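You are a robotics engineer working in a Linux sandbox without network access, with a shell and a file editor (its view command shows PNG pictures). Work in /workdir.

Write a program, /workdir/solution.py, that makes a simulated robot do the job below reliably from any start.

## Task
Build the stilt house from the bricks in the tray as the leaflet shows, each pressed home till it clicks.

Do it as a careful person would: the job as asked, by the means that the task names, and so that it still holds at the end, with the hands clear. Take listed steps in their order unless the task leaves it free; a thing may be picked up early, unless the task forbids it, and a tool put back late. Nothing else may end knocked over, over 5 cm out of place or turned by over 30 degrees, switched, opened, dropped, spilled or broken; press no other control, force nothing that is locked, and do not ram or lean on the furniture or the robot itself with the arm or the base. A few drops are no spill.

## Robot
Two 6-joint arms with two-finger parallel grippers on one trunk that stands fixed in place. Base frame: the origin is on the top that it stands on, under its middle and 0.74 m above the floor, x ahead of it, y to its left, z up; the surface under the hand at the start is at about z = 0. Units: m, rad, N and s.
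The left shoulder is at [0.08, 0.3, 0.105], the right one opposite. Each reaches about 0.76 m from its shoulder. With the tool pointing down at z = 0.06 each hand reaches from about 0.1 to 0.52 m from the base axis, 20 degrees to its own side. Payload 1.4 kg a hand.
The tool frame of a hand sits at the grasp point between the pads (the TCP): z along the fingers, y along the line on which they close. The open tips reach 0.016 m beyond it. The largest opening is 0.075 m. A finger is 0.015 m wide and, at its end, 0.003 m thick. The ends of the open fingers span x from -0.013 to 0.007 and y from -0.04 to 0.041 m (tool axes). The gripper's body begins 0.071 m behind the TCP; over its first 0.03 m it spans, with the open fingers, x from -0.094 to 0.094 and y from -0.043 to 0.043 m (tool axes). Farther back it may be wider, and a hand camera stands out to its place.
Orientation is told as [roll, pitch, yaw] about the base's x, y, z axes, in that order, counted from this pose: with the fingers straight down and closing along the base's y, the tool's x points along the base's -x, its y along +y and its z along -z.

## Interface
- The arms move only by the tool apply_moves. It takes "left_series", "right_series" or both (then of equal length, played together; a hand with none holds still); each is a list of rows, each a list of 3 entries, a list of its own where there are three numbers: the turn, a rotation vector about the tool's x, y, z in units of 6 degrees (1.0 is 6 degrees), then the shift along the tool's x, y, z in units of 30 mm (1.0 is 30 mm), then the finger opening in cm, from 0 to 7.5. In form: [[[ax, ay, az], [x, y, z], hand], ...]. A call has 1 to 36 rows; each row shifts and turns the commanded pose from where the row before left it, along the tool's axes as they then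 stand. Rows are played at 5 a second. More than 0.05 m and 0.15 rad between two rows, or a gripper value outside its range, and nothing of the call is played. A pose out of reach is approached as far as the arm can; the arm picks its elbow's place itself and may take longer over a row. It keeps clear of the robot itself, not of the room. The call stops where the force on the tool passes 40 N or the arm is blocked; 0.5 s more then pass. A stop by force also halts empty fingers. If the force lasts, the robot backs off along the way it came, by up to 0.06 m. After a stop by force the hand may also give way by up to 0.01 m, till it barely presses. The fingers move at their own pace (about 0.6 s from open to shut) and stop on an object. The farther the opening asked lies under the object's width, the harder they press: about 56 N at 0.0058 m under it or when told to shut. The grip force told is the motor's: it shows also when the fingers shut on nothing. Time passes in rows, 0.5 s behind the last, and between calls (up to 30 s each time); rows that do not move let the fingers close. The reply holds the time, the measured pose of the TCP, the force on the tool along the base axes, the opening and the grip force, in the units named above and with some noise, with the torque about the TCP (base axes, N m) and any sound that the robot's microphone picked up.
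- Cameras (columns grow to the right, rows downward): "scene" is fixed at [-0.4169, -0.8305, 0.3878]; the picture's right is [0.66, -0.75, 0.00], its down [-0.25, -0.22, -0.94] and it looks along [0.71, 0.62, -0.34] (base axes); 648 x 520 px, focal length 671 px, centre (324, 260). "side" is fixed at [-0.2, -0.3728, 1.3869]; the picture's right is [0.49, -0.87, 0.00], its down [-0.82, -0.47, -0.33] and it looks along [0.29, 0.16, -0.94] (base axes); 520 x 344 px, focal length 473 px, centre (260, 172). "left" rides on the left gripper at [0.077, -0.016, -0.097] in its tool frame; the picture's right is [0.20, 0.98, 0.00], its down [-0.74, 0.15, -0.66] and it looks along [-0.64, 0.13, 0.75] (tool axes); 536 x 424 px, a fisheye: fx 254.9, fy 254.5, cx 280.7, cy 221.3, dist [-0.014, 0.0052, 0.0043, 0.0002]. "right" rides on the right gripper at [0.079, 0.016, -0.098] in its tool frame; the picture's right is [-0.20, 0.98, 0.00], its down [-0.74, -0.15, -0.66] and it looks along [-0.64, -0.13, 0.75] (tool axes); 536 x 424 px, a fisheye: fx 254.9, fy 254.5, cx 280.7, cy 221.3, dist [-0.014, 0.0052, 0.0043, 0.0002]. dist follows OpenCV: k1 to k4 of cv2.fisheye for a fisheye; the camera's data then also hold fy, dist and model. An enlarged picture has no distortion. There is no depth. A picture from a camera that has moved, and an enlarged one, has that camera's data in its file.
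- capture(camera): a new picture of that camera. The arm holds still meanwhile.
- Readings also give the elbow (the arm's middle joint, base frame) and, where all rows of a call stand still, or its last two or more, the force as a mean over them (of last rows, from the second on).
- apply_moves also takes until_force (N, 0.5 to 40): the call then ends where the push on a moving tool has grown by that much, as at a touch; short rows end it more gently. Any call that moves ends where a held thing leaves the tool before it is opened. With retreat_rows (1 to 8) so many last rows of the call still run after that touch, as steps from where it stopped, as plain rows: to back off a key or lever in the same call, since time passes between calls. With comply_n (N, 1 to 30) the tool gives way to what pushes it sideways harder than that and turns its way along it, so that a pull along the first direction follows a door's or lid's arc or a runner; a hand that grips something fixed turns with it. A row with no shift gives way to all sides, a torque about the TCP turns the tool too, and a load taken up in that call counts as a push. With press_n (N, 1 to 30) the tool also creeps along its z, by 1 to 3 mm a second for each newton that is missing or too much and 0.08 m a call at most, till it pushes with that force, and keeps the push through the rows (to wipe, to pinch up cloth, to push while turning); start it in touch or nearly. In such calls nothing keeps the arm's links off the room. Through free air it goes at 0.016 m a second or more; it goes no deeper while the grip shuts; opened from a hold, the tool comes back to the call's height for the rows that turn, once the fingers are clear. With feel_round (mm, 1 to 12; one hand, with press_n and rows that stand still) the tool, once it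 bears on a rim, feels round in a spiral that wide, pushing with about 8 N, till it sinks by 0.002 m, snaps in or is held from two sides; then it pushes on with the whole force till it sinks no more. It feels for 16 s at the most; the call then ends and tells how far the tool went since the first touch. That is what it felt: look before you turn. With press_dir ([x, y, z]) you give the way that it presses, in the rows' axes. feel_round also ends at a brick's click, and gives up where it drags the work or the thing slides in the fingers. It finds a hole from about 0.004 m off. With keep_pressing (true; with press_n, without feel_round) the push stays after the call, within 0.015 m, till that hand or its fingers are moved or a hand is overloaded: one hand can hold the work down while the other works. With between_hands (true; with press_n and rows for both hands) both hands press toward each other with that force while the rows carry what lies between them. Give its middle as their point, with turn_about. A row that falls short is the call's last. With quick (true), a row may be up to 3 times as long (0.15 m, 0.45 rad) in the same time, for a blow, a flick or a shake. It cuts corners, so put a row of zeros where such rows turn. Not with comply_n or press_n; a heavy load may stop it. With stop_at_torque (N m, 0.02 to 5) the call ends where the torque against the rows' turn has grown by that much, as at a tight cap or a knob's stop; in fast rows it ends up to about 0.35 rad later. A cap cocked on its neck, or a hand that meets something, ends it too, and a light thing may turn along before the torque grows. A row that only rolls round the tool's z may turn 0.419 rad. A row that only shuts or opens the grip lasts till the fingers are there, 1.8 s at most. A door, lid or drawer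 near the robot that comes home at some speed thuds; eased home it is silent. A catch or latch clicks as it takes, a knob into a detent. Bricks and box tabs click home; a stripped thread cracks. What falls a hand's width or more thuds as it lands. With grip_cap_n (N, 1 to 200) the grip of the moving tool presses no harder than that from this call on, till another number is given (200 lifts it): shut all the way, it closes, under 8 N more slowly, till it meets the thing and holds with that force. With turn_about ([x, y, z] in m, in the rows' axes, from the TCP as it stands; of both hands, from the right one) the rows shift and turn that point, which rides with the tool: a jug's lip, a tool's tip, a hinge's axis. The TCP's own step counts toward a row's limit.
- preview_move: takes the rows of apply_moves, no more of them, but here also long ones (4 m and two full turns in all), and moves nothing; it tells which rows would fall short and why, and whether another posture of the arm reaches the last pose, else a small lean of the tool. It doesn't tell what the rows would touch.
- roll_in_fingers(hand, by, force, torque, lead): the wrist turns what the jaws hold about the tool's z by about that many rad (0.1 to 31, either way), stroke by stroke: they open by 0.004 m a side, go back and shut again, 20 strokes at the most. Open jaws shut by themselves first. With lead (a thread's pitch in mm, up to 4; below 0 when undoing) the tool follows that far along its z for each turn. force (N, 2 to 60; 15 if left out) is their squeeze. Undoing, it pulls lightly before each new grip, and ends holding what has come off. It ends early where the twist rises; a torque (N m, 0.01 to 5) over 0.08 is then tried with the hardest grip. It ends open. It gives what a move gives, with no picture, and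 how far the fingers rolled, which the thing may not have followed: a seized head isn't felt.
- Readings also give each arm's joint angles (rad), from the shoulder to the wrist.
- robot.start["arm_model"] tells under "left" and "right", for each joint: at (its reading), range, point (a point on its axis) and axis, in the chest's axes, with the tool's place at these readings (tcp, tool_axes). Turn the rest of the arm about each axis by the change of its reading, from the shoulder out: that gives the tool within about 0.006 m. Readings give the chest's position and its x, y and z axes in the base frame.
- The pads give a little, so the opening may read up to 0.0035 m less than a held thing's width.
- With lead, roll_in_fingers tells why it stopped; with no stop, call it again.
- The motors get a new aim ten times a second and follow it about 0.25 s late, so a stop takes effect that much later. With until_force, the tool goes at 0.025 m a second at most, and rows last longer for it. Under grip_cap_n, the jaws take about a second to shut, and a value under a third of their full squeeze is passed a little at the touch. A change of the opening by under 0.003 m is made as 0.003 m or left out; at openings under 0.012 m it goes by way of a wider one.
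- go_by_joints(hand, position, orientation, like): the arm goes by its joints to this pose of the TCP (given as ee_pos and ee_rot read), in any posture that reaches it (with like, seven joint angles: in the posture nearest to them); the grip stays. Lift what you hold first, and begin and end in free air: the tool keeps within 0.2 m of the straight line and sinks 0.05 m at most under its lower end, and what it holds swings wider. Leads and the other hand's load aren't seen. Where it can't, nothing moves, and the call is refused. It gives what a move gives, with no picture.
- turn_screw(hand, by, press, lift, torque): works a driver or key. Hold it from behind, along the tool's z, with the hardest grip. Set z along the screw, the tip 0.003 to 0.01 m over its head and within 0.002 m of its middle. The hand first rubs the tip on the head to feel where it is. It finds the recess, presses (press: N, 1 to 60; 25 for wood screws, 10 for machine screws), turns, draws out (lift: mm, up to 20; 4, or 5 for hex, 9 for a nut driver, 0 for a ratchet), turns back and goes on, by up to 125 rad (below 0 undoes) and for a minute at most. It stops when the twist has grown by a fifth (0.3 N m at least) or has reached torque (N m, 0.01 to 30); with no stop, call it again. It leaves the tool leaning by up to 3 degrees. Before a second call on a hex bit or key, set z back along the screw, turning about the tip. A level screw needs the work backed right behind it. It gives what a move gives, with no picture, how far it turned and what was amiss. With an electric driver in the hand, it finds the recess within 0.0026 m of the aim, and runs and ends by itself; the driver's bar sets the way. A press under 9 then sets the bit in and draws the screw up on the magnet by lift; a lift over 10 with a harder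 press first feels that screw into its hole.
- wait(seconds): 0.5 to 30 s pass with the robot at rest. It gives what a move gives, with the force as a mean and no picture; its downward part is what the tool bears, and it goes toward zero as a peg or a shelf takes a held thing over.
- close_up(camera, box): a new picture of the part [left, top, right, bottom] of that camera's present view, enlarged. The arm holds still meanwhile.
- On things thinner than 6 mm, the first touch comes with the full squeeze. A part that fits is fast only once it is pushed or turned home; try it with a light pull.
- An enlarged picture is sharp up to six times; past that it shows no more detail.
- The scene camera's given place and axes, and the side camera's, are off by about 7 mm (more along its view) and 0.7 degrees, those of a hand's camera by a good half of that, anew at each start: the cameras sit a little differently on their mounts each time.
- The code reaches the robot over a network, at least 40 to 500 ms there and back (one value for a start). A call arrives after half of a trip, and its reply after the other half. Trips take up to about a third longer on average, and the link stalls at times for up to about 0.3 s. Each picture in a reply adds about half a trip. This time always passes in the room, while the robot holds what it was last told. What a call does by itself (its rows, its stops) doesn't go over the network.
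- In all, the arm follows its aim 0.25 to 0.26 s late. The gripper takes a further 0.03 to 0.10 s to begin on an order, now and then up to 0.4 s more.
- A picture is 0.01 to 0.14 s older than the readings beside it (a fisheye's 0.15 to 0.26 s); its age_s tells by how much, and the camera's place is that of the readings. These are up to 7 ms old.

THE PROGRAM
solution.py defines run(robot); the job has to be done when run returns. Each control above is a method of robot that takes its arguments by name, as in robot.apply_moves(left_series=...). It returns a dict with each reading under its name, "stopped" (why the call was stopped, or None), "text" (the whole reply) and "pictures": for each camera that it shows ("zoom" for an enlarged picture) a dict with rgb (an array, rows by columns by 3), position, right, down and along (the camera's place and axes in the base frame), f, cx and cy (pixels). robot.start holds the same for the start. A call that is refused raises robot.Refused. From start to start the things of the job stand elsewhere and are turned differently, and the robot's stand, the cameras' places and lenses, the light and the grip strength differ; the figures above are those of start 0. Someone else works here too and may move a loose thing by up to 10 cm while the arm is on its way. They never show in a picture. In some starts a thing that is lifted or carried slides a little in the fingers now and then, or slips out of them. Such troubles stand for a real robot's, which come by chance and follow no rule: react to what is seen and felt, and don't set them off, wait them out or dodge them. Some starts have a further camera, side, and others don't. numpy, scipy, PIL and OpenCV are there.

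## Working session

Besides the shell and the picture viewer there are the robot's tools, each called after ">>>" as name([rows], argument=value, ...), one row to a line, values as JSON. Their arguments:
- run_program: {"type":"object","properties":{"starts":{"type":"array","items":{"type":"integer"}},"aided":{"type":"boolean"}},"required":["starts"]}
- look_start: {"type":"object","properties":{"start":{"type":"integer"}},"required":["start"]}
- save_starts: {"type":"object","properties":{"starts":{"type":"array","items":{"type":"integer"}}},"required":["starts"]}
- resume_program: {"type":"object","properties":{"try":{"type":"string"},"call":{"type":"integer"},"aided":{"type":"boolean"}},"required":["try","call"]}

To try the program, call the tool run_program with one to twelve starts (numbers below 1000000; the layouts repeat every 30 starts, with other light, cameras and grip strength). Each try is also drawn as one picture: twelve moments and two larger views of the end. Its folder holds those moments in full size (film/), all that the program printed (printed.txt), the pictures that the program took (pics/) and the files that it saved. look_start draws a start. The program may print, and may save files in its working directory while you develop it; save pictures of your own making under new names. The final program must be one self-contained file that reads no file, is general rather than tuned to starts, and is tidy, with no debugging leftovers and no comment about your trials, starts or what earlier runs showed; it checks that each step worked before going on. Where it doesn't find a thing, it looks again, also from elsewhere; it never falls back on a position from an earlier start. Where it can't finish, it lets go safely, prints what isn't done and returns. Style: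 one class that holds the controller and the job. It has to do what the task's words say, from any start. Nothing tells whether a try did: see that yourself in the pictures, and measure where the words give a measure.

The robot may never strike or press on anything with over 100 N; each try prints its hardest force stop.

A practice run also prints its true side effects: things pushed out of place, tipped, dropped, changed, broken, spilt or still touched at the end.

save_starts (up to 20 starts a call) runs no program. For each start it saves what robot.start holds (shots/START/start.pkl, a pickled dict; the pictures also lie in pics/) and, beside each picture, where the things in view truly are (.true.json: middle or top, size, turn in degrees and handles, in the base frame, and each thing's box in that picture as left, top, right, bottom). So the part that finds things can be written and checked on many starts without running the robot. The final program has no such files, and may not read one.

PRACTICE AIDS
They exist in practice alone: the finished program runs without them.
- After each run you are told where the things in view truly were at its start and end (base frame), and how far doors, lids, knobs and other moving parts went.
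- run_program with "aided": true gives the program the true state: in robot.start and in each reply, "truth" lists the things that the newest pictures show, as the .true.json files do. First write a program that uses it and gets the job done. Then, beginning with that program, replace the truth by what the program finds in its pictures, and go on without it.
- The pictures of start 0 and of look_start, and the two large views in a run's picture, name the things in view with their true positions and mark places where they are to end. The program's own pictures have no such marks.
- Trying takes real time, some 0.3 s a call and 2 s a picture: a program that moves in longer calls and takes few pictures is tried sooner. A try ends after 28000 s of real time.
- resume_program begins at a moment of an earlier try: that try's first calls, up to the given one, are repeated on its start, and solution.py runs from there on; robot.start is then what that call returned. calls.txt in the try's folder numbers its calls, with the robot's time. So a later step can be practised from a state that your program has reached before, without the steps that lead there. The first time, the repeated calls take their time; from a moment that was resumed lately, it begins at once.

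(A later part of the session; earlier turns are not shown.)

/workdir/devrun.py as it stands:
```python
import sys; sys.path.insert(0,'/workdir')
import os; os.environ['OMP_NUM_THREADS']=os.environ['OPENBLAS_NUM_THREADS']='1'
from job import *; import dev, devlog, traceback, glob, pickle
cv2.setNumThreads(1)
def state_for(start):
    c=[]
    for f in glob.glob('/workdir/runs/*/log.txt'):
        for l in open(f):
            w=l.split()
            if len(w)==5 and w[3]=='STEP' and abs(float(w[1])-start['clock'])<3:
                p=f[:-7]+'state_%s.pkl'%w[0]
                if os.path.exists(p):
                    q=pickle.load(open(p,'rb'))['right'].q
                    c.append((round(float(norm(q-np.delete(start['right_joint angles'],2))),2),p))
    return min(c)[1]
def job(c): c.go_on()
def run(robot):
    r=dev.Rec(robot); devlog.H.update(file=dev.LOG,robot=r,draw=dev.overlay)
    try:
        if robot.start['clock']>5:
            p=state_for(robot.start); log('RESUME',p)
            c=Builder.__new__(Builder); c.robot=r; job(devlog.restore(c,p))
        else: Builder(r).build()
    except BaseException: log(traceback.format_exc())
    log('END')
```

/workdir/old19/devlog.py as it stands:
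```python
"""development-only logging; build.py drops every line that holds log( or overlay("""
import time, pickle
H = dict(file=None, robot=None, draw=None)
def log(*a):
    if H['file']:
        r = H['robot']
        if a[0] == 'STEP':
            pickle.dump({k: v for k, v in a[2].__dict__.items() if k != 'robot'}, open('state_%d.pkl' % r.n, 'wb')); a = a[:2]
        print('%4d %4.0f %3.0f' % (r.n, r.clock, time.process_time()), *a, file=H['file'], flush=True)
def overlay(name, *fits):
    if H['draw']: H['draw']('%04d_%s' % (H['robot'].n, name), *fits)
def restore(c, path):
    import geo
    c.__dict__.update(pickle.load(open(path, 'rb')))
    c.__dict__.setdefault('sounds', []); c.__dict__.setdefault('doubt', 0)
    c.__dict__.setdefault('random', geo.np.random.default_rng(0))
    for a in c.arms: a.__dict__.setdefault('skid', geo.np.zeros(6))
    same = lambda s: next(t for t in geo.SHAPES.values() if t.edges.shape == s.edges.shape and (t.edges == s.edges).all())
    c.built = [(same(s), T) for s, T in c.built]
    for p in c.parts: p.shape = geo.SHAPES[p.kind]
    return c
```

```bash
cd /workdir && sed -n 1,135p body.py
```

```text
from arm import *
from devlog import log, overlay


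def line(side, a, b):
    """Joint angles along the straight way of the tool from one posture to another."""
    A, B = forward(side, a), forward(side, b)
    step = gap(A, B)
    way = [backward(side, A @ nudge(step * t)) for t in np.linspace(0, 1, 3 + int(norm(step[3:]) / 0.006))]
    return sweep(a, b) if any(q is None for q in way) else np.array(way)


def sweep(a, b):
    return np.linspace(a, b, 3 + int(np.abs(b - a).max() / 0.03))


def timed(side, way, pace):
    """A way's postures row by row, with a soft start and end."""
    poses = [forward(side, q) for q in way]
    steps = np.array([gap(a, b) for a, b in zip(poses, poses[1:])])
    run = np.r_[0, np.cumsum(np.maximum(norm(steps[:, :3]) / 0.125, norm(steps[:, 3:]) / 0.04) / pace + 1e-9)]
    for count in range(1, 999):
        i = np.arange(count) + 0.5
        done = np.cumsum(np.minimum(1, np.minimum(i / 1.5, i[::-1] / 2.5)))
        if done[-1] >= run[-1]:
            return np.array([np.interp(done * run[-1] / done[-1], run, angles) for angles in way.T]).T


def model_edges(pieces):
    return np.vstack([moved_edges(place, shape.edges) for shape, place in pieces])


def on_plane(T, eye, z):
    """A pose moved along the line of sight to a height."""
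    return shift(*(T[:3, 3] - eye) * (z - T[2, 3]) / (T[2, 3] - eye[2])) @ T


def placed(pieces, T):
    return [(shape, T @ place) for shape, place in pieces]


class Controller:
    def __init__(self, robot):
        self.robot, self.clicks, self.clicks_before, self.random = robot, 0, 0, np.random.default_rng(0)
        self.arms = self.right, self.left = [self.make_arm(*a) for a in (("right", 1), ("left", -1))]

    def make_arm(self, name, side):
        start = self.robot.start
        tool, lens = read_tool(start, name), start["pictures"][name]
        mount, q = inverse(tool) @ read_camera(lens), backward(side, tool)
        return NS(name=name, side=side, q=q, command=q, commanded=tool, lag=LAG.copy(), lean=np.zeros(6),
                  opening=0.075, width=0.075, held=None, lens=lens, points=hand_points(side), told_mount=mount, mount=mount,
                  errors=ERROR_GUESS, stand=stand(side, ERROR_GUESS), sightings=[])

    # ------------------------------------------------------------ moving

    def call(self, control, **arguments):
        reply = getattr(self.robot, control)(**arguments)
        for arm in self.arms:
            if arm.name + "_ee_pos" in reply:
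                q = backward(arm.side, read_tool(reply, arm.name))
                arm.q = np.delete(reply[arm.name + "_joint angles"], 2) if joint_room(q) < 0 else q
                arm.width = reply[arm.name + "_width"]
        self.reply = reply
        self.clicks += reply.get("heard", "").count("click") - reply.get("heard", "").count("pop")
        return reply

    def listen(self):
        self.clicks_before = self.clicks

    def clicked(self):
        """Whether more has clicked home than popped loose since the robot began to listen."""
        return self.clicks > self.clicks_before

    def resync(self, arm):
        """Put the commanded pose, which a stop leaves unknown, where the hand is."""
        tool = forward(arm.side, arm.q)
        R = tool[:3, :3] @ DOWN
        angles = [np.arctan2(R[2, 1], R[2, 2]), -np.arcsin(R[2, 0]), heading(R)]
        arm.command, arm.commanded, arm.lean = arm.q, tool, np.zeros(6)
        with suppress(self.robot.Refused):
            self.call("go_by_joints", hand=arm.name, position=tool[:3, 3].tolist(), orientation=[float(a) for a in angles])

    def play(self, arm, commands):
        """Command these postures, one a row."""
        rows = []
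        for q in commands:
            start = arm.commanded
            whole = gap(start, forward(arm.side, q))
            count = int(max(norm(whole[:3]) / 0.148, norm(whole[3:]) / 0.049)) + 1
            for part in np.arange(1, count + 1) / count:
                step = np.round(gap(arm.commanded, start @ nudge(whole * part)) / GRAIN) * GRAIN
                rows.append([(step[:3] / np.radians(6)).tolist(), (step[3:] / 0.03).tolist(), float(100 * arm.opening)])
                arm.commanded = arm.commanded @ nudge(step)
        for i in range(0, len(rows), 36):
            reply = self.call("apply_moves", **{arm.name + "_series": rows[i:i + 36]})
            if reply["stopped"] or any("out of reach" in key for key in reply):
                log('   stopped', reply['stopped'], [reply[key] for key in reply if 'out of reach' in key])
                self.resync(arm)
                raise RuntimeError(f"the {arm.name} arm was stopped")
        arm.command = commands[-1]

    def follow(self, arm, ways, pace=1.0, hold=0, then=()):
        """Go along ways and then further postures, leading each joint by what its friction holds it back."""
        commands, last = [], ways[0][0]
        for q in [q for way in ways for q in timed(arm.side, way, pace)] + list(then):
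            arm.lean = np.where(np.abs(q - last) > 3e-4, np.where(q > last, arm.lag[1], arm.lag[0]), arm.lean)
            commands.append(np.clip(q + arm.lean, JOINT_RANGE[0] + 0.01, JOINT_RANGE[1] - 0.01))
            last = q
        self.play(arm, commands + commands[-1:] * hold)

    def learn_lag(self, arm):
        """Learn from the end of a move through free air how far each joint stays behind."""
        joints = (arm.lean > arm.lag.mean(0)).astype(int), range(6)
        arm.lag[joints] += 0.6 * (arm.command - arm.q - arm.lag[joints])
        arm.lag = np.clip(arm.lag, LAG - 0.018, LAG + 0.018)

    def grip(self, arm, opening):
        arm.opening = float(np.clip(opening, 0, 0.075))
        self.play(arm, [arm.command] * 2)

    def tool(self, arm):
        return true_tool(arm.side, arm.q, arm.errors)

    # ------------------------------------------------------------ seeing

    def look(self, arm, centre, radius):
        """An enlarged picture of a ball in the room, or None if that is out of view."""
        aim = apply(inverse(self.tool(arm) @ arm.mount), centre)
        middle, half = project(arm.lens, aim), max(45, 1.05 * arm.lens["f"] * np.arctan(radius / norm(aim)))
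        size = arm.lens["rgb"].shape[1::-1]
        if (middle < 10).any() or (middle + 10 > size).any():
            return None
        box = np.clip([middle - half, middle + half], 0, size).ravel()
        picture = self.robot.close_up(camera=arm.name, box=box.tolist())["pictures"]["zoom"]
```

```bash
cd /workdir && cp devrun.py solution.py; rm -f runs/03[0-9]*/rec.pkl; df -h /workdir | tail -1
```

```text
/dev/vda        252G  7.4G   74G  10% /
```

>>> run_program(starts=[243,244,247,251,254,255,257,258,264,267,268,269])

```text
start 243: the program ran to its end; ended at 1111 s after 634 calls; force stops 0; side effects: none; picture: runs/044_start243/film.png
truly, at the start (base frame, m): green base plate middle [0.362, -0.119, 0.009], turned 74.0 degrees; brown two-by-two brick middle [0.338, -0.528, 0.012], turned -99.0 degrees; brown two-by-two brick middle [0.285, -0.355, 0.016], turned 93.0 degrees; brown two-by-two brick middle [0.443, 0.122, 0.016], turned -165.0 degrees; brown two-by-two brick middle [0.312, -0.285, 0.016], turned 93.0 degrees; beige three-by-six building plate middle [0.3, -0.444, 0.009], turned 170.0 degrees; beige three-by-six building plate middle [0.371, 0.16, 0.009], turned -88.0 degrees; white one-by-four window frame middle [0.236, 0.082, 0.025], turned -86.0 degrees; white one-by-four window frame middle [0.449, -0.333, 0.025], turned -92.0 degrees; yellow one-by-four window frame middle [0.296, 0.115, 0.025], turned -90.0 degrees; yellow one-by-four window frame middle [0.285, 0.286, 0.021], turned 15.0 degrees; red three-by-four sloped brick middle [0.451, -0.459, 0.016], turned 5.0 degrees; red three-by-four sloped brick middle [0.401, 0.039, 0.016], turned -16.0 degrees; black two-by-four building plate middle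 [0.106, -0.427, 0.005], turned -15.0 degrees; grey two-by-two sloped brick middle [0.25, -0.282, 0.016], turned 92.0 degrees; blue two-by-two brick middle [0.291, 0.209, 0.016], turned 55.0 degrees
truly, at the end (base frame, m): green base plate middle [0.366, -0.117, 0.009], turned 74.0 degrees; brown two-by-two brick middle [0.359, -0.082, 0.022], turned 74.0 degrees; brown two-by-two brick middle [0.404, -0.161, 0.022], turned 74.0 degrees; brown two-by-two brick middle [0.342, -0.143, 0.022], turned -16.0 degrees; brown two-by-two brick middle [0.421, -0.099, 0.022], turned 164.0 degrees; beige three-by-six building plate middle [0.388, -0.098, 0.035], turned 164.0 degrees; beige three-by-six building plate middle [0.375, -0.144, 0.035], turned 164.0 degrees; white one-by-four window frame middle [0.42, -0.132, 0.057], turned -106.0 degrees; white one-by-four window frame middle [0.374, -0.119, 0.057], turned -106.0 degrees; yellow one-by-four window frame middle [0.408, -0.087, 0.057], turned 164.0 degrees; yellow one-by-four window frame middle [0.386, -0.164, 0.057], turned 164.0 degrees; red three-by-four sloped brick middle [0.39, -0.148, 0.086], turned -106.0 degrees; red three-by-four sloped brick middle [0.403, -0.102, 0.086], turned 74.0 degrees; black two-by-four building plate middle [0.397, -0.125, 0.099], turned -16.0 degrees; grey two-by-two sloped brick middle [0.32, -0.104, 0.022], turned 164.0 degrees; blue two-by-two brick middle [0.307, -0.15, 0.022], turned -16.0 degrees
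All parts are in their places.

start 244: the program ran to its end; ended at 1291 s after 824 calls; force stops 0; side effects: none; picture: runs/044_start244/film.png
truly, at the start (base frame, m): green base plate middle [0.248, -0.36, 0.009], turned -85.0 degrees; brown two-by-two brick middle [0.269, -0.635, 0.016], turned 93.0 degrees; brown two-by-two brick middle [0.203, -0.543, 0.016], turned -90.0 degrees; brown two-by-two brick middle [0.241, -0.016, 0.016], turned 8.0 degrees; brown two-by-two brick middle [0.263, -0.484, 0.016], turned 93.0 degrees; beige three-by-six building plate middle [0.355, -0.645, 0.009], turned 157.0 degrees; beige three-by-six building plate middle [0.34, -0.032, 0.009], turned -32.0 degrees; white one-by-four window frame middle [0.025, -0.105, 0.021], turned -149.0 degrees; white one-by-four window frame middle [0.299, -0.559, 0.025], turned 85.0 degrees; yellow one-by-four window frame middle [0.249, -0.084, 0.025], turned -90.0 degrees; yellow one-by-four window frame middle [0.185, -0.026, 0.025], turned 88.0 degrees; red three-by-four sloped brick middle [0.364, -0.507, 0.016], turned 10.0 degrees; red three-by-four sloped brick middle [0.29, -0.16, 0.016], turned 100.0 degrees; black two-by-four building plate middle [0.035, -0.607, 0.005], turned -49.0 degrees; grey two-by-two sloped brick middle [0.201, -0.481, 0.016], turned 92.0 degrees; blue two-by-two brick middle [0.26, 0.084, 0.012], turned 43.0 degrees
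truly, at the end (base frame, m): green base plate middle [0.252, -0.39, 0.009], turned -82.0 degrees; brown two-by-two brick middle [0.264, -0.356, 0.022], turned -172.0 degrees; brown two-by-two brick middle [0.209, -0.429, 0.022], turned 8.0 degrees; brown two-by-two brick middle [0.273, -0.419, 0.022], turned -82.0 degrees; brown two-by-two brick middle [0.2, -0.365, 0.022], turned 8.0 degrees; beige three-by-six building plate middle [0.233, -0.369, 0.035], turned -172.0 degrees; beige three-by-six building plate middle [0.24, -0.416, 0.035], turned 8.0 degrees; white one-by-four window frame middle [0.244, -0.391, 0.057], turned -82.0 degrees; white one-by-four window frame middle [0.197, -0.398, 0.057], turned 98.0 degrees; yellow one-by-four window frame middle [0.215, -0.355, 0.057], turned -172.0 degrees; yellow one-by-four window frame middle [0.226, -0.434, 0.057], turned 8.0 degrees; red three-by-four sloped brick middle [0.217, -0.371, 0.086], turned 98.0 degrees; red three-by-four sloped brick middle [0.224, -0.418, 0.086], turned -82.0 degrees; black two-by-four building plate middle [0.221, -0.395, 0.099], turned 8.0 degrees; grey two-by-two sloped brick middle [0.3, -0.383, 0.022], turned 8.0 degrees; blue two-by-two brick middle [0.293, -0.336, 0.022], turned 8.0 degrees
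All parts are in their places.

start 247: the program ran to its end; ended at 1317 s after 772 calls; force stops 0; side effects: house is still touched; picture: runs/044_start247/film.png
truly, at the start (base frame, m): green base plate middle [0.338, -0.226, 0.009], turned 20.0 degrees; brown two-by-two brick middle [0.303, -0.523, 0.016], turned 92.0 degrees; brown two-by-two brick middle [0.234, -0.444, 0.016], turned 40.0 degrees; brown two-by-two brick middle [0.436, 0.014, 0.016], turned 67.0 degrees; brown two-by-two brick middle [0.304, -0.381, 0.016], turned -159.0 degrees; beige three-by-six building plate middle [0.389, -0.49, 0.009], turned 137.0 degrees; beige three-by-six building plate middle [0.37, 0.071, 0.009], turned -89.0 degrees; white one-by-four window frame middle [0.088, 0.053, 0.021], turned 135.0 degrees; white one-by-four window frame middle [0.295, -0.446, 0.025], turned -89.0 degrees; yellow one-by-four window frame middle [0.276, -0.01, 0.025], turned -62.0 degrees; yellow one-by-four window frame middle [0.231, 0.088, 0.025], turned 87.0 degrees; red three-by-four sloped brick middle [0.404, -0.378, 0.016], turned -124.0 degrees; red three-by-four sloped brick middle [0.399, -0.067, 0.016], turned -123.0 degrees; black two-by-four building plate middle [0.144, -0.528, 0.005], turned 98.0 degrees; grey two-by-two sloped brick middle [0.239, -0.368, 0.016], turned 91.0 degrees; blue two-by-two brick middle [0.285, 0.072, 0.016], turned 145.0 degrees
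truly, at the end (base frame, m): green base plate middle [0.374, -0.213, 0.009], turned 19.0 degrees; brown two-by-two brick middle [0.399, -0.187, 0.022], turned 109.0 degrees; brown two-by-two brick middle [0.36, -0.269, 0.022], turned 109.0 degrees; brown two-by-two brick middle [0.339, -0.208, 0.022], turned 19.0 degrees; brown two-by-two brick middle [0.42, -0.247, 0.022], turned -161.0 degrees; beige three-by-six building plate middle [0.402, -0.22, 0.035], turned 109.0 degrees; beige three-by-six building plate middle [0.357, -0.236, 0.035], turned 109.0 degrees; white one-by-four window frame middle [0.377, -0.22, 0.057], turned -161.0 degrees; white one-by-four window frame middle [0.393, -0.266, 0.057], turned 20.0 degrees; yellow one-by-four window frame middle [0.347, -0.256, 0.057], turned -71.0 degrees; yellow one-by-four window frame middle [0.423, -0.23, 0.057], turned -71.0 degrees; red three-by-four sloped brick middle [0.392, -0.24, 0.086], turned 19.0 degrees; red three-by-four sloped brick middle [0.154, -0.464, 0.145], turned 124.0 degrees; black two-by-four building plate middle [0.144, -0.528, 0.005], turned 98.0 degrees; grey two-by-two sloped brick middle [0.24, -0.368, 0.016], turned 91.0 degrees; blue two-by-two brick middle [0.286, 0.073, 0.016], turned 145.0 degrees
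Not built in: red, black, grey, blue

start 251: the program ran to its end; ended at 1283 s after 661 calls; force stops 1, the hardest at 40 N; side effects: none; picture: runs/044_start251/film.png
truly, at the start (base frame, m): green base plate middle [0.364, -0.16, 0.009], turned 149.0 degrees; brown two-by-two brick middle [0.303, -0.473, 0.016], turned 92.0 degrees; brown two-by-two brick middle [0.239, -0.379, 0.016], turned -92.0 degrees; brown two-by-two brick middle [0.395, 0.23, 0.012], turned -170.0 degrees; brown two-by-two brick middle [0.434, -0.433, 0.016], turned -173.0 degrees; beige three-by-six building plate middle [0.367, -0.442, 0.009], turned 92.0 degrees; beige three-by-six building plate middle [0.389, 0.117, 0.009], turned -23.0 degrees; white one-by-four window frame middle [0.109, 0.039, 0.021], turned -155.0 degrees; white one-by-four window frame middle [0.428, -0.503, 0.025], turned -85.0 degrees; yellow one-by-four window frame middle [0.364, 0.018, 0.025], turned 74.0 degrees; yellow one-by-four window frame middle [0.285, 0.239, 0.021], turned -27.0 degrees; red three-by-four sloped brick middle [0.356, -0.317, 0.016], turned -124.0 degrees; red three-by-four sloped brick middle [0.428, -0.026, 0.016], turned -172.0 degrees; black two-by-four building plate middle [0.228, -0.485, 0.009], turned -78.0 degrees; grey two-by-two sloped brick middle [0.239, -0.318, 0.016], turned 91.0 degrees; blue two-by-two brick middle [0.225, 0.138, 0.016], turned -11.0 degrees
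truly, at the end (base frame, m): green base plate middle [0.365, -0.16, 0.009], turned 149.0 degrees; brown two-by-two brick middle [0.39, -0.212, 0.022], turned 59.0 degrees; brown two-by-two brick middle [0.423, -0.157, 0.022], turned -31.0 degrees; brown two-by-two brick middle [0.335, -0.179, 0.022], turned -121.0 degrees; brown two-by-two brick middle [0.368, -0.124, 0.022], turned -31.0 degrees; beige three-by-six building plate middle [0.391, -0.148, 0.035], turned 149.0 degrees; beige three-by-six building plate middle [0.367, -0.189, 0.035], turned -31.0 degrees; white one-by-four window frame middle [0.372, -0.164, 0.057], turned 59.0 degrees; white one-by-four window frame middle [0.413, -0.189, 0.057], turned 59.0 degrees; yellow one-by-four window frame middle [0.372, -0.211, 0.057], turned -31.0 degrees; yellow one-by-four window frame middle [0.413, -0.142, 0.057], turned 149.0 degrees; red three-by-four sloped brick middle [0.405, -0.156, 0.086], turned 59.0 degrees; red three-by-four sloped brick middle [0.38, -0.197, 0.086], turned -121.0 degrees; black two-by-four building plate middle [0.393, -0.177, 0.099], turned -31.0 degrees; grey two-by-two sloped brick middle [0.324, -0.136, 0.022], turned 150.0 degrees; blue two-by-two brick middle [0.299, -0.177, 0.022], turned -121.0 degrees
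All parts are in their places.

start 254: the program ran to its end; ended at 1082 s after 640 calls; force stops 1, the hardest at 40 N; side effects: none; picture: runs/044_start254/film.png
truly, at the start (base frame, m): green base plate middle [0.306, -0.175, 0.009], turned -146.0 degrees; brown two-by-two brick middle [0.417, -0.519, 0.016], turned 2.0 degrees; brown two-by-two brick middle [0.255, -0.385, 0.016], turned -90.0 degrees; brown two-by-two brick middle [0.396, 0.073, 0.016], turned -87.0 degrees; brown two-by-two brick middle [0.313, -0.476, 0.016], turned -84.0 degrees; beige three-by-six building plate middle [0.385, -0.445, 0.009], turned 93.0 degrees; beige three-by-six building plate middle [0.331, 0.233, 0.005], turned -174.0 degrees; white one-by-four window frame middle [0.252, 0.037, 0.025], turned 56.0 degrees; white one-by-four window frame middle [0.312, -0.401, 0.025], turned -88.0 degrees; yellow one-by-four window frame middle [0.433, 0.176, 0.025], turned -16.0 degrees; yellow one-by-four window frame middle [0.237, 0.132, 0.025], turned 89.0 degrees; red three-by-four sloped brick middle [0.404, -0.331, 0.016], turned 54.0 degrees; red three-by-four sloped brick middle [0.357, -0.025, 0.016], turned 90.0 degrees; black two-by-four building plate middle [0.258, -0.463, 0.009], turned 89.0 degrees; grey two-by-two sloped brick middle [0.254, -0.324, 0.016], turned 92.0 degrees; blue two-by-two brick middle [0.447, 0.077, 0.016], turned -178.0 degrees
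truly, at the end (base frame, m): green base plate middle [0.308, -0.175, 0.009], turned -147.0 degrees; brown two-by-two brick middle [0.326, -0.144, 0.022], turned 123.0 degrees; brown two-by-two brick middle [0.361, -0.198, 0.022], turned -57.0 degrees; brown two-by-two brick middle [0.272, -0.179, 0.022], turned -147.0 degrees; brown two-by-two brick middle [0.307, -0.233, 0.022], turned -57.0 degrees; beige three-by-six building plate middle [0.337, -0.175, 0.035], turned 123.0 degrees; beige three-by-six building plate middle [0.297, -0.202, 0.035], turned -57.0 degrees; white one-by-four window frame middle [0.339, -0.222, 0.057], turned 33.0 degrees; white one-by-four window frame middle [0.312, -0.182, 0.057], turned 33.0 degrees; yellow one-by-four window frame middle [0.292, -0.224, 0.057], turned 123.0 degrees; yellow one-by-four window frame middle [0.359, -0.18, 0.057], turned -57.0 degrees; red three-by-four sloped brick middle [0.345, -0.189, 0.086], turned 33.0 degrees; red three-by-four sloped brick middle [0.305, -0.215, 0.086], turned -147.0 degrees; black two-by-four building plate middle [0.325, -0.202, 0.099], turned 123.0 degrees; grey two-by-two sloped brick middle [0.281, -0.135, 0.022], turned 123.0 degrees; blue two-by-two brick middle [0.241, -0.161, 0.022], turned 123.0 degrees
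All parts are in their places.

start 255: the program ran to its end; ended at 1091 s after 683 calls; force stops 0; side effects: none; picture: runs/044_start255/film.png
truly, at the start (base frame, m): green base plate middle [0.315, -0.209, 0.009], turned 12.0 degrees; brown two-by-two brick middle [0.254, -0.478, 0.016], turned 92.0 degrees; brown two-by-two brick middle [0.181, -0.373, 0.016], turned -58.0 degrees; brown two-by-two brick middle [0.236, 0.011, 0.016], turned -51.0 degrees; brown two-by-two brick middle [0.251, -0.328, 0.016], turned 92.0 degrees; beige three-by-six building plate middle [0.342, -0.465, 0.009], turned -46.0 degrees; beige three-by-six building plate middle [0.321, 0.116, 0.009], turned -89.0 degrees; white one-by-four window frame middle [0.072, 0.098, 0.021], turned 146.0 degrees; white one-by-four window frame middle [0.245, -0.401, 0.025], turned -89.0 degrees; yellow one-by-four window frame middle [0.254, 0.241, 0.021], turned -45.0 degrees; yellow one-by-four window frame middle [0.219, 0.11, 0.025], turned 7.0 degrees; red three-by-four sloped brick middle [0.338, -0.336, 0.016], turned 20.0 degrees; red three-by-four sloped brick middle [0.348, -0.009, 0.016], turned -109.0 degrees; black two-by-four building plate middle [0.191, -0.463, 0.009], turned 88.0 degrees; grey two-by-two sloped brick middle [0.189, -0.324, 0.016], turned 91.0 degrees; blue two-by-two brick middle [0.387, 0.094, 0.016], turned -145.0 degrees
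truly, at the end (base frame, m): green base plate middle [0.317, -0.207, 0.009], turned 14.0 degrees; brown two-by-two brick middle [0.344, -0.184, 0.022], turned 104.0 degrees; brown two-by-two brick middle [0.282, -0.199, 0.022], turned 14.0 degrees; brown two-by-two brick middle [0.297, -0.261, 0.022], turned -76.0 degrees; brown two-by-two brick middle [0.359, -0.246, 0.022], turned 104.0 degrees; beige three-by-six building plate middle [0.344, -0.217, 0.035], turned -76.0 degrees; beige three-by-six building plate middle [0.297, -0.228, 0.035], turned -76.0 degrees; white one-by-four window frame middle [0.319, -0.215, 0.057], turned -166.0 degrees; white one-by-four window frame middle [0.33, -0.261, 0.057], turned 14.0 degrees; yellow one-by-four window frame middle [0.286, -0.248, 0.057], turned -76.0 degrees; yellow one-by-four window frame middle [0.363, -0.229, 0.057], turned -76.0 degrees; red three-by-four sloped brick middle [0.348, -0.232, 0.086], turned 14.0 degrees; red three-by-four sloped brick middle [0.301, -0.244, 0.086], turned -166.0 degrees; black two-by-four building plate middle [0.324, -0.238, 0.099], turned 104.0 degrees; grey two-by-two sloped brick middle [0.306, -0.16, 0.022], turned 104.0 degrees; blue two-by-two brick middle [0.259, -0.172, 0.022], turned 14.0 degrees
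All parts are in their places.

start 257: the program ran to its end; ended at 2285 s after 1072 calls; force stops 0; side effects: none; picture: runs/044_start257/film.png
truly, at the start (base frame, m): green base plate middle [0.338, -0.188, 0.009], turned 33.0 degrees; brown two-by-two brick middle [0.412, -0.576, 0.012], turned 104.0 degrees; brown two-by-two brick middle [0.239, -0.379, 0.016], turned -92.0 degrees; brown two-by-two brick middle [0.302, 0.0, 0.016], turned 88.0 degrees; brown two-by-two brick middle [0.284, -0.319, 0.016], turned 175.0 degrees; beige three-by-six building plate middle [0.395, -0.465, 0.009], turned 135.0 degrees; beige three-by-six building plate middle [0.394, 0.082, 0.009], turned -77.0 degrees; white one-by-four window frame middle [0.226, 0.047, 0.025], turned 76.0 degrees; white one-by-four window frame middle [0.295, -0.396, 0.025], turned -89.0 degrees; yellow one-by-four window frame middle [0.294, 0.078, 0.025], turned -91.0 degrees; yellow one-by-four window frame middle [0.287, 0.248, 0.021], turned 108.0 degrees; red three-by-four sloped brick middle [0.368, -0.337, 0.016], turned -177.0 degrees; red three-by-four sloped brick middle [0.401, -0.02, 0.016], turned -12.0 degrees; black two-by-four building plate middle [0.149, -0.441, 0.005], turned 77.0 degrees; grey two-by-two sloped brick middle [0.435, -0.357, 0.016], turned 155.0 degrees; blue two-by-two brick middle [0.369, 0.243, 0.012], turned -1.0 degrees
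truly, at the end (base frame, m): green base plate middle [0.338, -0.189, 0.009], turned 34.0 degrees; brown two-by-two brick middle [0.302, -0.194, 0.022], turned -146.0 degrees; brown two-by-two brick middle [0.338, -0.247, 0.022], turned -56.0 degrees; brown two-by-two brick middle [0.356, -0.158, 0.022], turned 34.0 degrees; brown two-by-two brick middle [0.391, -0.212, 0.022], turned -146.0 degrees; beige three-by-six building plate middle [0.367, -0.189, 0.035], turned 124.0 degrees; beige three-by-six building plate middle [0.327, -0.216, 0.035], turned 124.0 degrees; white one-by-four window frame middle [0.369, -0.236, 0.057], turned 34.0 degrees; white one-by-four window frame middle [0.342, -0.196, 0.057], turned 34.0 degrees; yellow one-by-four window frame middle [0.389, -0.194, 0.057], turned 124.0 degrees; yellow one-by-four window frame middle [0.322, -0.238, 0.057], turned -56.0 degrees; red three-by-four sloped brick middle [0.336, -0.229, 0.086], turned -146.0 degrees; red three-by-four sloped brick middle [0.376, -0.203, 0.086], turned 34.0 degrees; black two-by-four building plate middle [0.356, -0.216, 0.099], turned 124.0 degrees; grey two-by-two sloped brick middle [0.311, -0.149, 0.022], turned 124.0 degrees; blue two-by-two brick middle [0.271, -0.176, 0.022], turned -147.0 degrees
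All parts are in their places.
Clicks not heard: 1, though the built parts were pressed once more.

start 258: the program ran to its end; ended at 996 s after 588 calls; force stops 0; side effects: none; picture: runs/044_start258/film.png
truly, at the start (base frame, m): green base plate middle [0.329, -0.165, 0.009], turned 54.0 degrees; brown two-by-two brick middle [0.351, -0.589, 0.012], turned -140.0 degrees; brown two-by-two brick middle [0.291, -0.399, 0.016], turned 142.0 degrees; brown two-by-two brick middle [0.302, 0.0, 0.016], turned 88.0 degrees; brown two-by-two brick middle [0.435, -0.445, 0.016], turned -139.0 degrees; beige three-by-six building plate middle [0.367, -0.442, 0.009], turned 92.0 degrees; beige three-by-six building plate middle [0.37, 0.121, 0.009], turned -89.0 degrees; white one-by-four window frame middle [0.117, 0.087, 0.021], turned -29.0 degrees; white one-by-four window frame middle [0.339, -0.341, 0.025], turned -152.0 degrees; yellow one-by-four window frame middle [0.29, 0.149, 0.025], turned 45.0 degrees; yellow one-by-four window frame middle [0.276, 0.24, 0.021], turned -104.0 degrees; red three-by-four sloped brick middle [0.422, -0.311, 0.016], turned -12.0 degrees; red three-by-four sloped brick middle [0.401, -0.01, 0.016], turned 145.0 degrees; black two-by-four building plate middle [0.133, -0.471, 0.005], turned -89.0 degrees; grey two-by-two sloped brick middle [0.306, -0.486, 0.016], turned 90.0 degrees; blue two-by-two brick middle [0.435, 0.089, 0.016], turned 44.0 degrees
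truly, at the end (base frame, m): green base plate middle [0.333, -0.166, 0.009], turned 54.0 degrees; brown two-by-two brick middle [0.353, -0.22, 0.022], turned -36.0 degrees; brown two-by-two brick middle [0.391, -0.168, 0.022], turned -126.0 degrees; brown two-by-two brick middle [0.339, -0.13, 0.022], turned 54.0 degrees; brown two-by-two brick middle [0.302, -0.182, 0.022], turned -36.0 degrees; beige three-by-six building plate middle [0.36, -0.155, 0.035], turned 144.0 degrees; beige three-by-six building plate middle [0.332, -0.194, 0.035], turned 144.0 degrees; white one-by-four window frame middle [0.34, -0.17, 0.057], turned -126.0 degrees; white one-by-four window frame middle [0.379, -0.198, 0.057], turned -126.0 degrees; yellow one-by-four window frame middle [0.383, -0.152, 0.057], turned -36.0 degrees; yellow one-by-four window frame middle [0.336, -0.217, 0.057], turned 144.0 degrees; red three-by-four sloped brick middle [0.373, -0.165, 0.086], turned 54.0 degrees; red three-by-four sloped brick middle [0.345, -0.204, 0.086], turned -126.0 degrees; black two-by-four building plate middle [0.359, -0.184, 0.099], turned -36.0 degrees; grey two-by-two sloped brick middle [0.294, -0.138, 0.022], turned 144.0 degrees; blue two-by-two brick middle [0.266, -0.176, 0.022], turned -36.0 degrees
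All parts are in their places.

start 264: the program ran to its end; ended at 992 s after 646 calls; force stops 0; side effects: none; picture: runs/044_start264/film.png
truly, at the start (base frame, m): green base plate middle [0.354, -0.136, 0.009], turned 39.0 degrees; brown two-by-two brick middle [0.609, -0.192, 0.016], turned 6.0 degrees; brown two-by-two brick middle [0.761, -0.419, 0.012], turned -149.0 degrees; brown two-by-two brick middle [0.288, -0.055, 0.016], turned 133.0 degrees; brown two-by-two brick middle [0.536, -0.314, 0.016], turned 92.0 degrees; beige three-by-six building plate middle [0.675, -0.303, 0.009], turned 124.0 degrees; beige three-by-six building plate middle [0.25, 0.078, 0.009], turned -44.0 degrees; white one-by-four window frame middle [0.086, -0.116, 0.021], turned -128.0 degrees; white one-by-four window frame middle [0.484, -0.437, 0.021], turned 143.0 degrees; yellow one-by-four window frame middle [0.399, 0.026, 0.025], turned 117.0 degrees; yellow one-by-four window frame middle [0.204, 0.005, 0.025], turned 113.0 degrees; red three-by-four sloped brick middle [0.574, -0.246, 0.016], turned -132.0 degrees; red three-by-four sloped brick middle [0.325, 0.0, 0.016], turned 48.0 degrees; black two-by-four building plate middle [0.569, -0.421, 0.009], turned 133.0 degrees; grey two-by-two sloped brick middle [0.648, -0.387, 0.016], turned 5.0 degrees; blue two-by-two brick middle [0.342, 0.069, 0.016], turned -110.0 degrees
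truly, at the end (base frame, m): green base plate middle [0.353, -0.134, 0.009], turned 38.0 degrees; brown two-by-two brick middle [0.369, -0.102, 0.022], turned 38.0 degrees; brown two-by-two brick middle [0.318, -0.141, 0.022], turned -52.0 degrees; brown two-by-two brick middle [0.408, -0.152, 0.022], turned 128.0 degrees; brown two-by-two brick middle [0.357, -0.191, 0.022], turned 128.0 degrees; beige three-by-six building plate middle [0.458, -0.486, 0.009], turned -175.0 degrees; beige three-by-six building plate middle [0.382, -0.132, 0.035], turned 128.0 degrees; white one-by-four window frame middle [0.086, -0.116, 0.021], turned -128.0 degrees; white one-by-four window frame middle [0.497, -0.443, 0.021], turned 142.0 degrees; yellow one-by-four window frame middle [0.399, 0.026, 0.025], turned 117.0 degrees; yellow one-by-four window frame middle [0.204, 0.005, 0.025], turned 113.0 degrees; red three-by-four sloped brick middle [0.528, -0.213, 0.016], turned -162.0 degrees; red three-by-four sloped brick middle [0.325, 0.0, 0.016], turned 48.0 degrees; black two-by-four building plate middle [0.569, -0.421, 0.009], turned 133.0 degrees; grey two-by-two sloped brick middle [0.529, -0.326, 0.016], turned 5.0 degrees; blue two-by-two brick middle [0.342, 0.07, 0.016], turned -110.0 degrees
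Not built in: beige, white, white, yellow, yellow, red, red, black, grey, blue

start 267: the program ran to its end; ended at 1162 s after 686 calls; force stops 0; side effects: none; picture: runs/044_start267/film.png
truly, at the start (base frame, m): green base plate middle [0.351, -0.097, 0.009], turned -25.0 degrees; brown two-by-two brick middle [0.303, -0.373, 0.016], turned 92.0 degrees; brown two-by-two brick middle [0.292, -0.317, 0.016], turned -121.0 degrees; brown two-by-two brick middle [0.345, 0.265, 0.016], turned -149.0 degrees; brown two-by-two brick middle [0.3, -0.222, 0.016], turned 92.0 degrees; beige three-by-six building plate middle [0.367, -0.342, 0.009], turned 92.0 degrees; beige three-by-six building plate middle [0.433, 0.102, 0.009], turned 90.0 degrees; white one-by-four window frame middle [0.065, 0.137, 0.021], turned 83.0 degrees; white one-by-four window frame middle [0.438, -0.275, 0.025], turned -69.0 degrees; yellow one-by-four window frame middle [0.366, 0.333, 0.021], turned 91.0 degrees; yellow one-by-four window frame middle [0.271, 0.34, 0.021], turned 71.0 degrees; red three-by-four sloped brick middle [0.368, -0.237, 0.016], turned -177.0 degrees; red three-by-four sloped brick middle [0.352, 0.168, 0.016], turned 7.0 degrees; black two-by-four building plate middle [0.24, -0.357, 0.009], turned 88.0 degrees; grey two-by-two sloped brick middle [0.239, -0.218, 0.016], turned 91.0 degrees; blue two-by-two brick middle [0.282, 0.244, 0.016], turned 11.0 degrees
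truly, at the end (base frame, m): green base plate middle [0.354, -0.099, 0.009], turned -20.0 degrees; brown two-by-two brick middle [0.388, -0.145, 0.022], turned 160.0 degrees; brown two-by-two brick middle [0.35, -0.063, 0.022], turned -20.0 degrees; brown two-by-two brick middle [0.328, -0.123, 0.022], turned -110.0 degrees; brown two-by-two brick middle [0.41, -0.085, 0.022], turned 160.0 degrees; beige three-by-six building plate middle [0.377, -0.081, 0.035], turned 160.0 degrees; beige three-by-six building plate middle [0.361, -0.127, 0.035], turned -20.0 degrees; white one-by-four window frame middle [0.362, -0.101, 0.057], turned 70.0 degrees; white one-by-four window frame middle [0.407, -0.118, 0.057], turned 70.0 degrees; yellow one-by-four window frame middle [0.37, -0.147, 0.057], turned 160.0 degrees; yellow one-by-four window frame middle [0.398, -0.072, 0.057], turned 160.0 degrees; red three-by-four sloped brick middle [0.376, -0.132, 0.086], turned -110.0 degrees; red three-by-four sloped brick middle [0.393, -0.087, 0.086], turned 70.0 degrees; black two-by-four building plate middle [0.384, -0.109, 0.099], turned 160.0 degrees; grey two-by-two sloped brick middle [0.309, -0.082, 0.022], turned 160.0 degrees; blue two-by-two brick middle [0.293, -0.127, 0.022], turned -110.0 degrees
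All parts are in their places.

start 268: the program ran to its end; ended at 985 s after 604 calls; force stops 0; side effects: none; picture: runs/044_start268/film.png
truly, at the start (base frame, m): green base plate middle [0.364, -0.194, 0.009], turned 127.0 degrees; brown two-by-two brick middle [0.293, -0.339, 0.016], turned -99.0 degrees; brown two-by-two brick middle [0.181, -0.439, 0.012], turned 90.0 degrees; brown two-by-two brick middle [0.281, 0.232, 0.012], turned -120.0 degrees; brown two-by-two brick middle [0.427, -0.368, 0.016], turned -7.0 degrees; beige three-by-six building plate middle [0.398, -0.457, 0.009], turned -16.0 degrees; beige three-by-six building plate middle [0.397, 0.122, 0.009], turned 170.0 degrees; white one-by-four window frame middle [0.091, 0.059, 0.021], turned -175.0 degrees; white one-by-four window frame middle [0.271, -0.517, 0.025], turned -11.0 degrees; yellow one-by-four window frame middle [0.296, 0.017, 0.025], turned 36.0 degrees; yellow one-by-four window frame middle [0.408, 0.24, 0.021], turned -19.0 degrees; red three-by-four sloped brick middle [0.368, -0.337, 0.016], turned -177.0 degrees; red three-by-four sloped brick middle [0.368, 0.012, 0.016], turned 3.0 degrees; black two-by-four building plate middle [0.24, -0.457, 0.009], turned 88.0 degrees; grey two-by-two sloped brick middle [0.239, -0.318, 0.016], turned 91.0 degrees; blue two-by-two brick middle [0.261, 0.12, 0.016], turned -159.0 degrees
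truly, at the end (base frame, m): green base plate middle [0.367, -0.194, 0.009], turned 127.0 degrees; brown two-by-two brick middle [0.421, -0.213, 0.022], turned -143.0 degrees; brown two-by-two brick middle [0.383, -0.162, 0.022], turned 127.0 degrees; brown two-by-two brick middle [0.332, -0.201, 0.022], turned -143.0 degrees; brown two-by-two brick middle [0.371, -0.252, 0.022], turned 37.0 degrees; beige three-by-six building plate middle [0.396, -0.192, 0.035], turned -53.0 degrees; beige three-by-six building plate middle [0.358, -0.222, 0.035], turned -53.0 degrees; white one-by-four window frame middle [0.372, -0.201, 0.057], turned 37.0 degrees; white one-by-four window frame middle [0.401, -0.239, 0.057], turned 37.0 degrees; yellow one-by-four window frame middle [0.418, -0.195, 0.057], turned -53.0 degrees; yellow one-by-four window frame middle [0.355, -0.244, 0.057], turned 127.0 degrees; red three-by-four sloped brick middle [0.367, -0.234, 0.086], turned -143.0 degrees; red three-by-four sloped brick middle [0.405, -0.205, 0.086], turned 37.0 degrees; black two-by-four building plate middle [0.386, -0.22, 0.099], turned 127.0 degrees; grey two-by-two sloped brick middle [0.338, -0.156, 0.022], turned 128.0 degrees; blue two-by-two brick middle [0.3, -0.185, 0.022], turned 127.0 degrees
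All parts are in their places.

start 269: the program ran to its end; ended at 1000 s after 636 calls; force stops 0; side effects: none; picture: runs/044_start269/film.png
truly, at the start (base frame, m): green base plate middle [0.302, -0.179, 0.009], turned 162.0 degrees; brown two-by-two brick middle [0.322, -0.484, 0.016], turned 92.0 degrees; brown two-by-two brick middle [0.257, -0.392, 0.016], turned -91.0 degrees; brown two-by-two brick middle [0.424, 0.123, 0.016], turned -44.0 degrees; brown two-by-two brick middle [0.444, -0.468, 0.016], turned -114.0 degrees; beige three-by-six building plate middle [0.385, -0.453, 0.009], turned 93.0 degrees; beige three-by-six building plate middle [0.293, 0.237, 0.005], turned -89.0 degrees; white one-by-four window frame middle [0.159, 0.095, 0.021], turned 16.0 degrees; white one-by-four window frame middle [0.339, -0.338, 0.025], turned 100.0 degrees; yellow one-by-four window frame middle [0.312, 0.135, 0.025], turned -147.0 degrees; yellow one-by-four window frame middle [0.243, 0.125, 0.025], turned 88.0 degrees; red three-by-four sloped brick middle [0.406, -0.348, 0.016], turned -14.0 degrees; red three-by-four sloped brick middle [0.423, -0.033, 0.016], turned -123.0 degrees; black two-by-four building plate middle [0.096, -0.453, 0.005], turned 177.0 degrees; grey two-by-two sloped brick middle [0.256, -0.331, 0.016], turned 92.0 degrees; blue two-by-two brick middle [0.354, 0.079, 0.016], turned 167.0 degrees
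truly, at the end (base frame, m): green base plate middle [0.304, -0.178, 0.009], turned 163.0 degrees; brown two-by-two brick middle [0.348, -0.141, 0.022], turned 73.0 degrees; brown two-by-two brick middle [0.287, -0.123, 0.022], turned -17.0 degrees; brown two-by-two brick middle [0.33, -0.203, 0.022], turned -107.0 degrees; brown two-by-two brick middle [0.269, -0.184, 0.022], turned -107.0 degrees; beige three-by-six building plate middle [0.286, -0.156, 0.035], turned -107.0 degrees; beige three-by-six building plate middle [0.332, -0.17, 0.035], turned -107.0 degrees; white one-by-four window frame middle [0.306, -0.17, 0.057], turned -17.0 degrees; white one-by-four window frame middle [0.32, -0.124, 0.057], turned 163.0 degrees; yellow one-by-four window frame middle [0.351, -0.159, 0.057], turned -106.0 degrees; yellow one-by-four window frame middle [0.275, -0.136, 0.057], turned 73.0 degrees; red three-by-four sloped brick middle [0.29, -0.141, 0.086], turned 164.0 degrees; red three-by-four sloped brick middle [0.336, -0.154, 0.086], turned -17.0 degrees; black two-by-four building plate middle [0.313, -0.147, 0.099], turned -107.0 degrees; grey two-by-two sloped brick middle [0.29, -0.224, 0.022], turned -106.0 degrees; blue two-by-two brick middle [0.336, -0.238, 0.022], turned 163.0 degrees
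All parts are in their places.
```

```bash
cd /workdir && cp final_043.py solution.py; for d in runs/044*; do echo -n "${d: -3}: "; awk '/ SET /{printf "%s%s ", substr($5,1,3), $6; after=1} / STEP /{after=0} /   tips/{printf (after?"M":"t")} /push .*(pop)/{printf "p"} /TROUBLE/{printf "!"}' $d/log.txt; echo; done; grep -h "TROUBLE\|PLAN\|STEP\|Traceback" runs/044_start247/log.txt | tail -24 | cut -c1-190
```

```text
243: bro1 bro1 bro1 bro1 bei1 bei1 whi1 whi1 yel1 yel1 red1 red1 bla1 gre1 blu1 
244: tbro1 bro1 bro1 bro1 bei1 bei1 whi1 whi1 yel1 !!!!!!!!yel1 red1 red1 bla1 tgre1 blu1 
247: bro1 bro1 bro1 bro1 bei1 bei1 whi1 whi1 yel1 yel1 red1 !!!!!!!!!!!!!!!!
251: bro1 bro1 bro1 bro1 bei1 !bei1 whi1 whi1 yel1 !yel1 red1 red1 bla1 gre1 blu1 
254: bro1 bro1 bro1 bro1 bei1 bei1 whi1 whi1 yel1 yel1 red1 red1 bla1 gre1 blu1 
255: bro1 bro1 bro1 bro1 bei1 bei1 whi1 whi1 yel1 yel1 red1 red1 bla1 gre1 blu1 
257: bro1 bro1 bro1 bro1 bei1 bei1 whi1 whi1 yel1 yel1 red1 red1 tbla0 MMMMMMMMMMMMMgre1 blu1 MMMMMMMMMMMMMMM
258: bro1 bro1 bro1 bro1 bei1 bei1 whi1 whi1 yel1 yel1 red1 red1 bla1 gre1 blu1 
264: bro1 bro1 bro1 bro1 bei1 !!
267: bro1 bro1 bro1 bro1 bei1 bei1 whi1 whi1 yel1 ptyel1 red1 red1 bla1 gre1 blu1 
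268: bro1 bro1 bro1 bro1 bei1 bei1 whi1 whi1 yel1 yel1 red1 red1 bla1 gre1 pblu1 
269: bro1 bro1 bro1 bro1 bei1 bei1 whi1 whi1 yel1 yel1 red1 red1 bla1 gre1 blu1 
 396  651  52 STEP 10
 396  651  52 PLAN yellow ('yellow', 'right', 'direct', array([298.53, -11.91]), np.float64(2.8), 'lean 14')
 480  787  58 STEP 11
 480  787  58 PLAN red ('red', 'right', 'direct', array([ 430.12, -379.85]), np.float64(2.4), 'lean 0')
 539  891  65 STEP 12
 539  891  65 PLAN red ('red', 'right', 'direct', array([422.84, -68.  ]), np.float64(2.0), 'lean 0')
 592  986  69 TROUBLE the red part doesn't go in None None
 605 1009  72 PLAN red ('red', 'right', 'direct', array([ 379.68, -388.96]), np.float64(2.4), 'lean 0')
 656 1099  76 TROUBLE the red part doesn't go in None None
 669 1122  79 PLAN red ('red', 'right', 'direct', array([ 399.68, -388.96]), np.float64(2.8), 'lean 14')
 719 1208  84 TROUBLE the red part doesn't go in None None
 723 1210  89 TROUBLE there is no room to set a part down None None
 727 1218  94 TROUBLE there is no room to set a part down None None
 731 1226  99 TROUBLE there is no room to set a part down None None
 735 1234 105 TROUBLE there is no room to set a part down None None
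 739 1242 110 TROUBLE there is no room to set a part down None None
 743 1250 115 TROUBLE there is no room to set a part down None None
 747 1257 120 TROUBLE there is no room to set a part down None None
 751 1264 124 TROUBLE there is no room to set a part down None None
 755 1272 129 TROUBLE there is no room to set a part down None None
 759 1279 134 TROUBLE there is no room to set a part down None None
 763 1287 140 TROUBLE there is no room to set a part down None None
 767 1295 145 TROUBLE there is no room to set a part down None None
 771 1303 150 TROUBLE there is no room to set a part down None None
```

```bash
cd /workdir && grep -h "TROUBLE\|PLAN\|STEP\|Traceback" runs/044_start264/log.txt | tail -44 | cut -c1-200 | sed 's/np.float64//; s/array//g'
```

```text
 108  151  25 STEP 1
 108  151  25 PLAN brown ('brown', 'right', 'direct', ([289.21, -49.95]), (1.6), 'lean 0')
 134  195  27 STEP 2
 134  195  27 PLAN brown False
 179  243  35 PLAN brown ('brown', 'right', 'direct', ([ 540.26, -308.19]), (1.9), 'lean 14')
 211  296  37 STEP 3
 211  296  37 PLAN brown ('brown', 'right', 'direct', ([ 613.72, -186.82]), (2.4), 'lean 27')
 237  337  39 STEP 4
 237  337  39 PLAN brown False
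 279  387  49 PLAN brown None
 311  446  61 PLAN brown ('brown', 'right', ('drag', ([-153.38, -157.72])), ([ 771.62, -404.77]), (4.7), 'lean 58')
 331  489  64 PLAN brown ('brown', 'right', ([ 519.31, -331.57]), ([ 610.25, -558.15]), (1.6), 'lean 44')
 345  515  65 PLAN brown ('brown', 'right', 'direct', ([ 519.32, -331.56]), (1.9), 'lean 14')
 374  560  67 STEP 5
 374  560  67 PLAN beige ('beige', 'right', 'direct', ([248.19,  84.4 ]), (2.0), 'lean 0')
 408  617  71 STEP 6
 408  617  71 PLAN beige False
 451  665  80 PLAN beige None
 481  723  86 PLAN beige ('grey', 'right', ([ 533.26, -317.22]), ([ 657.88, -380.45]), (-0.6), 'lean 44')
 497  755  87 PLAN beige ('red', 'right', ([ 531.66, -204.06]), ([ 579.32, -240.76]), (-0.5), 'lean 30')
 511  778  88 PLAN beige ('beige', 'right', ('drag', ([-30.  ,  -0.42])), ([ 676.87, -292.01]), (2.0), 'lean 42')
 527  803  92 PLAN beige ('beige', 'right', ([ 378.7, -390.1]), ([ 652.32, -294.36]), (5.5), 'lean 44')
 530  810  92 TROUBLE the beige part can't be taken that way None None
 541  825  96 PLAN beige ('beige', 'right', ([ 464.73, -473.76]), ([ 653.67, -295.94]), (6.5), 'lean 44')
 558  863  98 PLAN beige ('beige', 'right', 'direct', ([ 464.73, -473.76]), (5.5), 'lean 0')
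 562  865  99 TROUBLE the beige part isn't where it was None None
 572  881 102 PLAN beige None
 645  986 122 PLAN beige None
```

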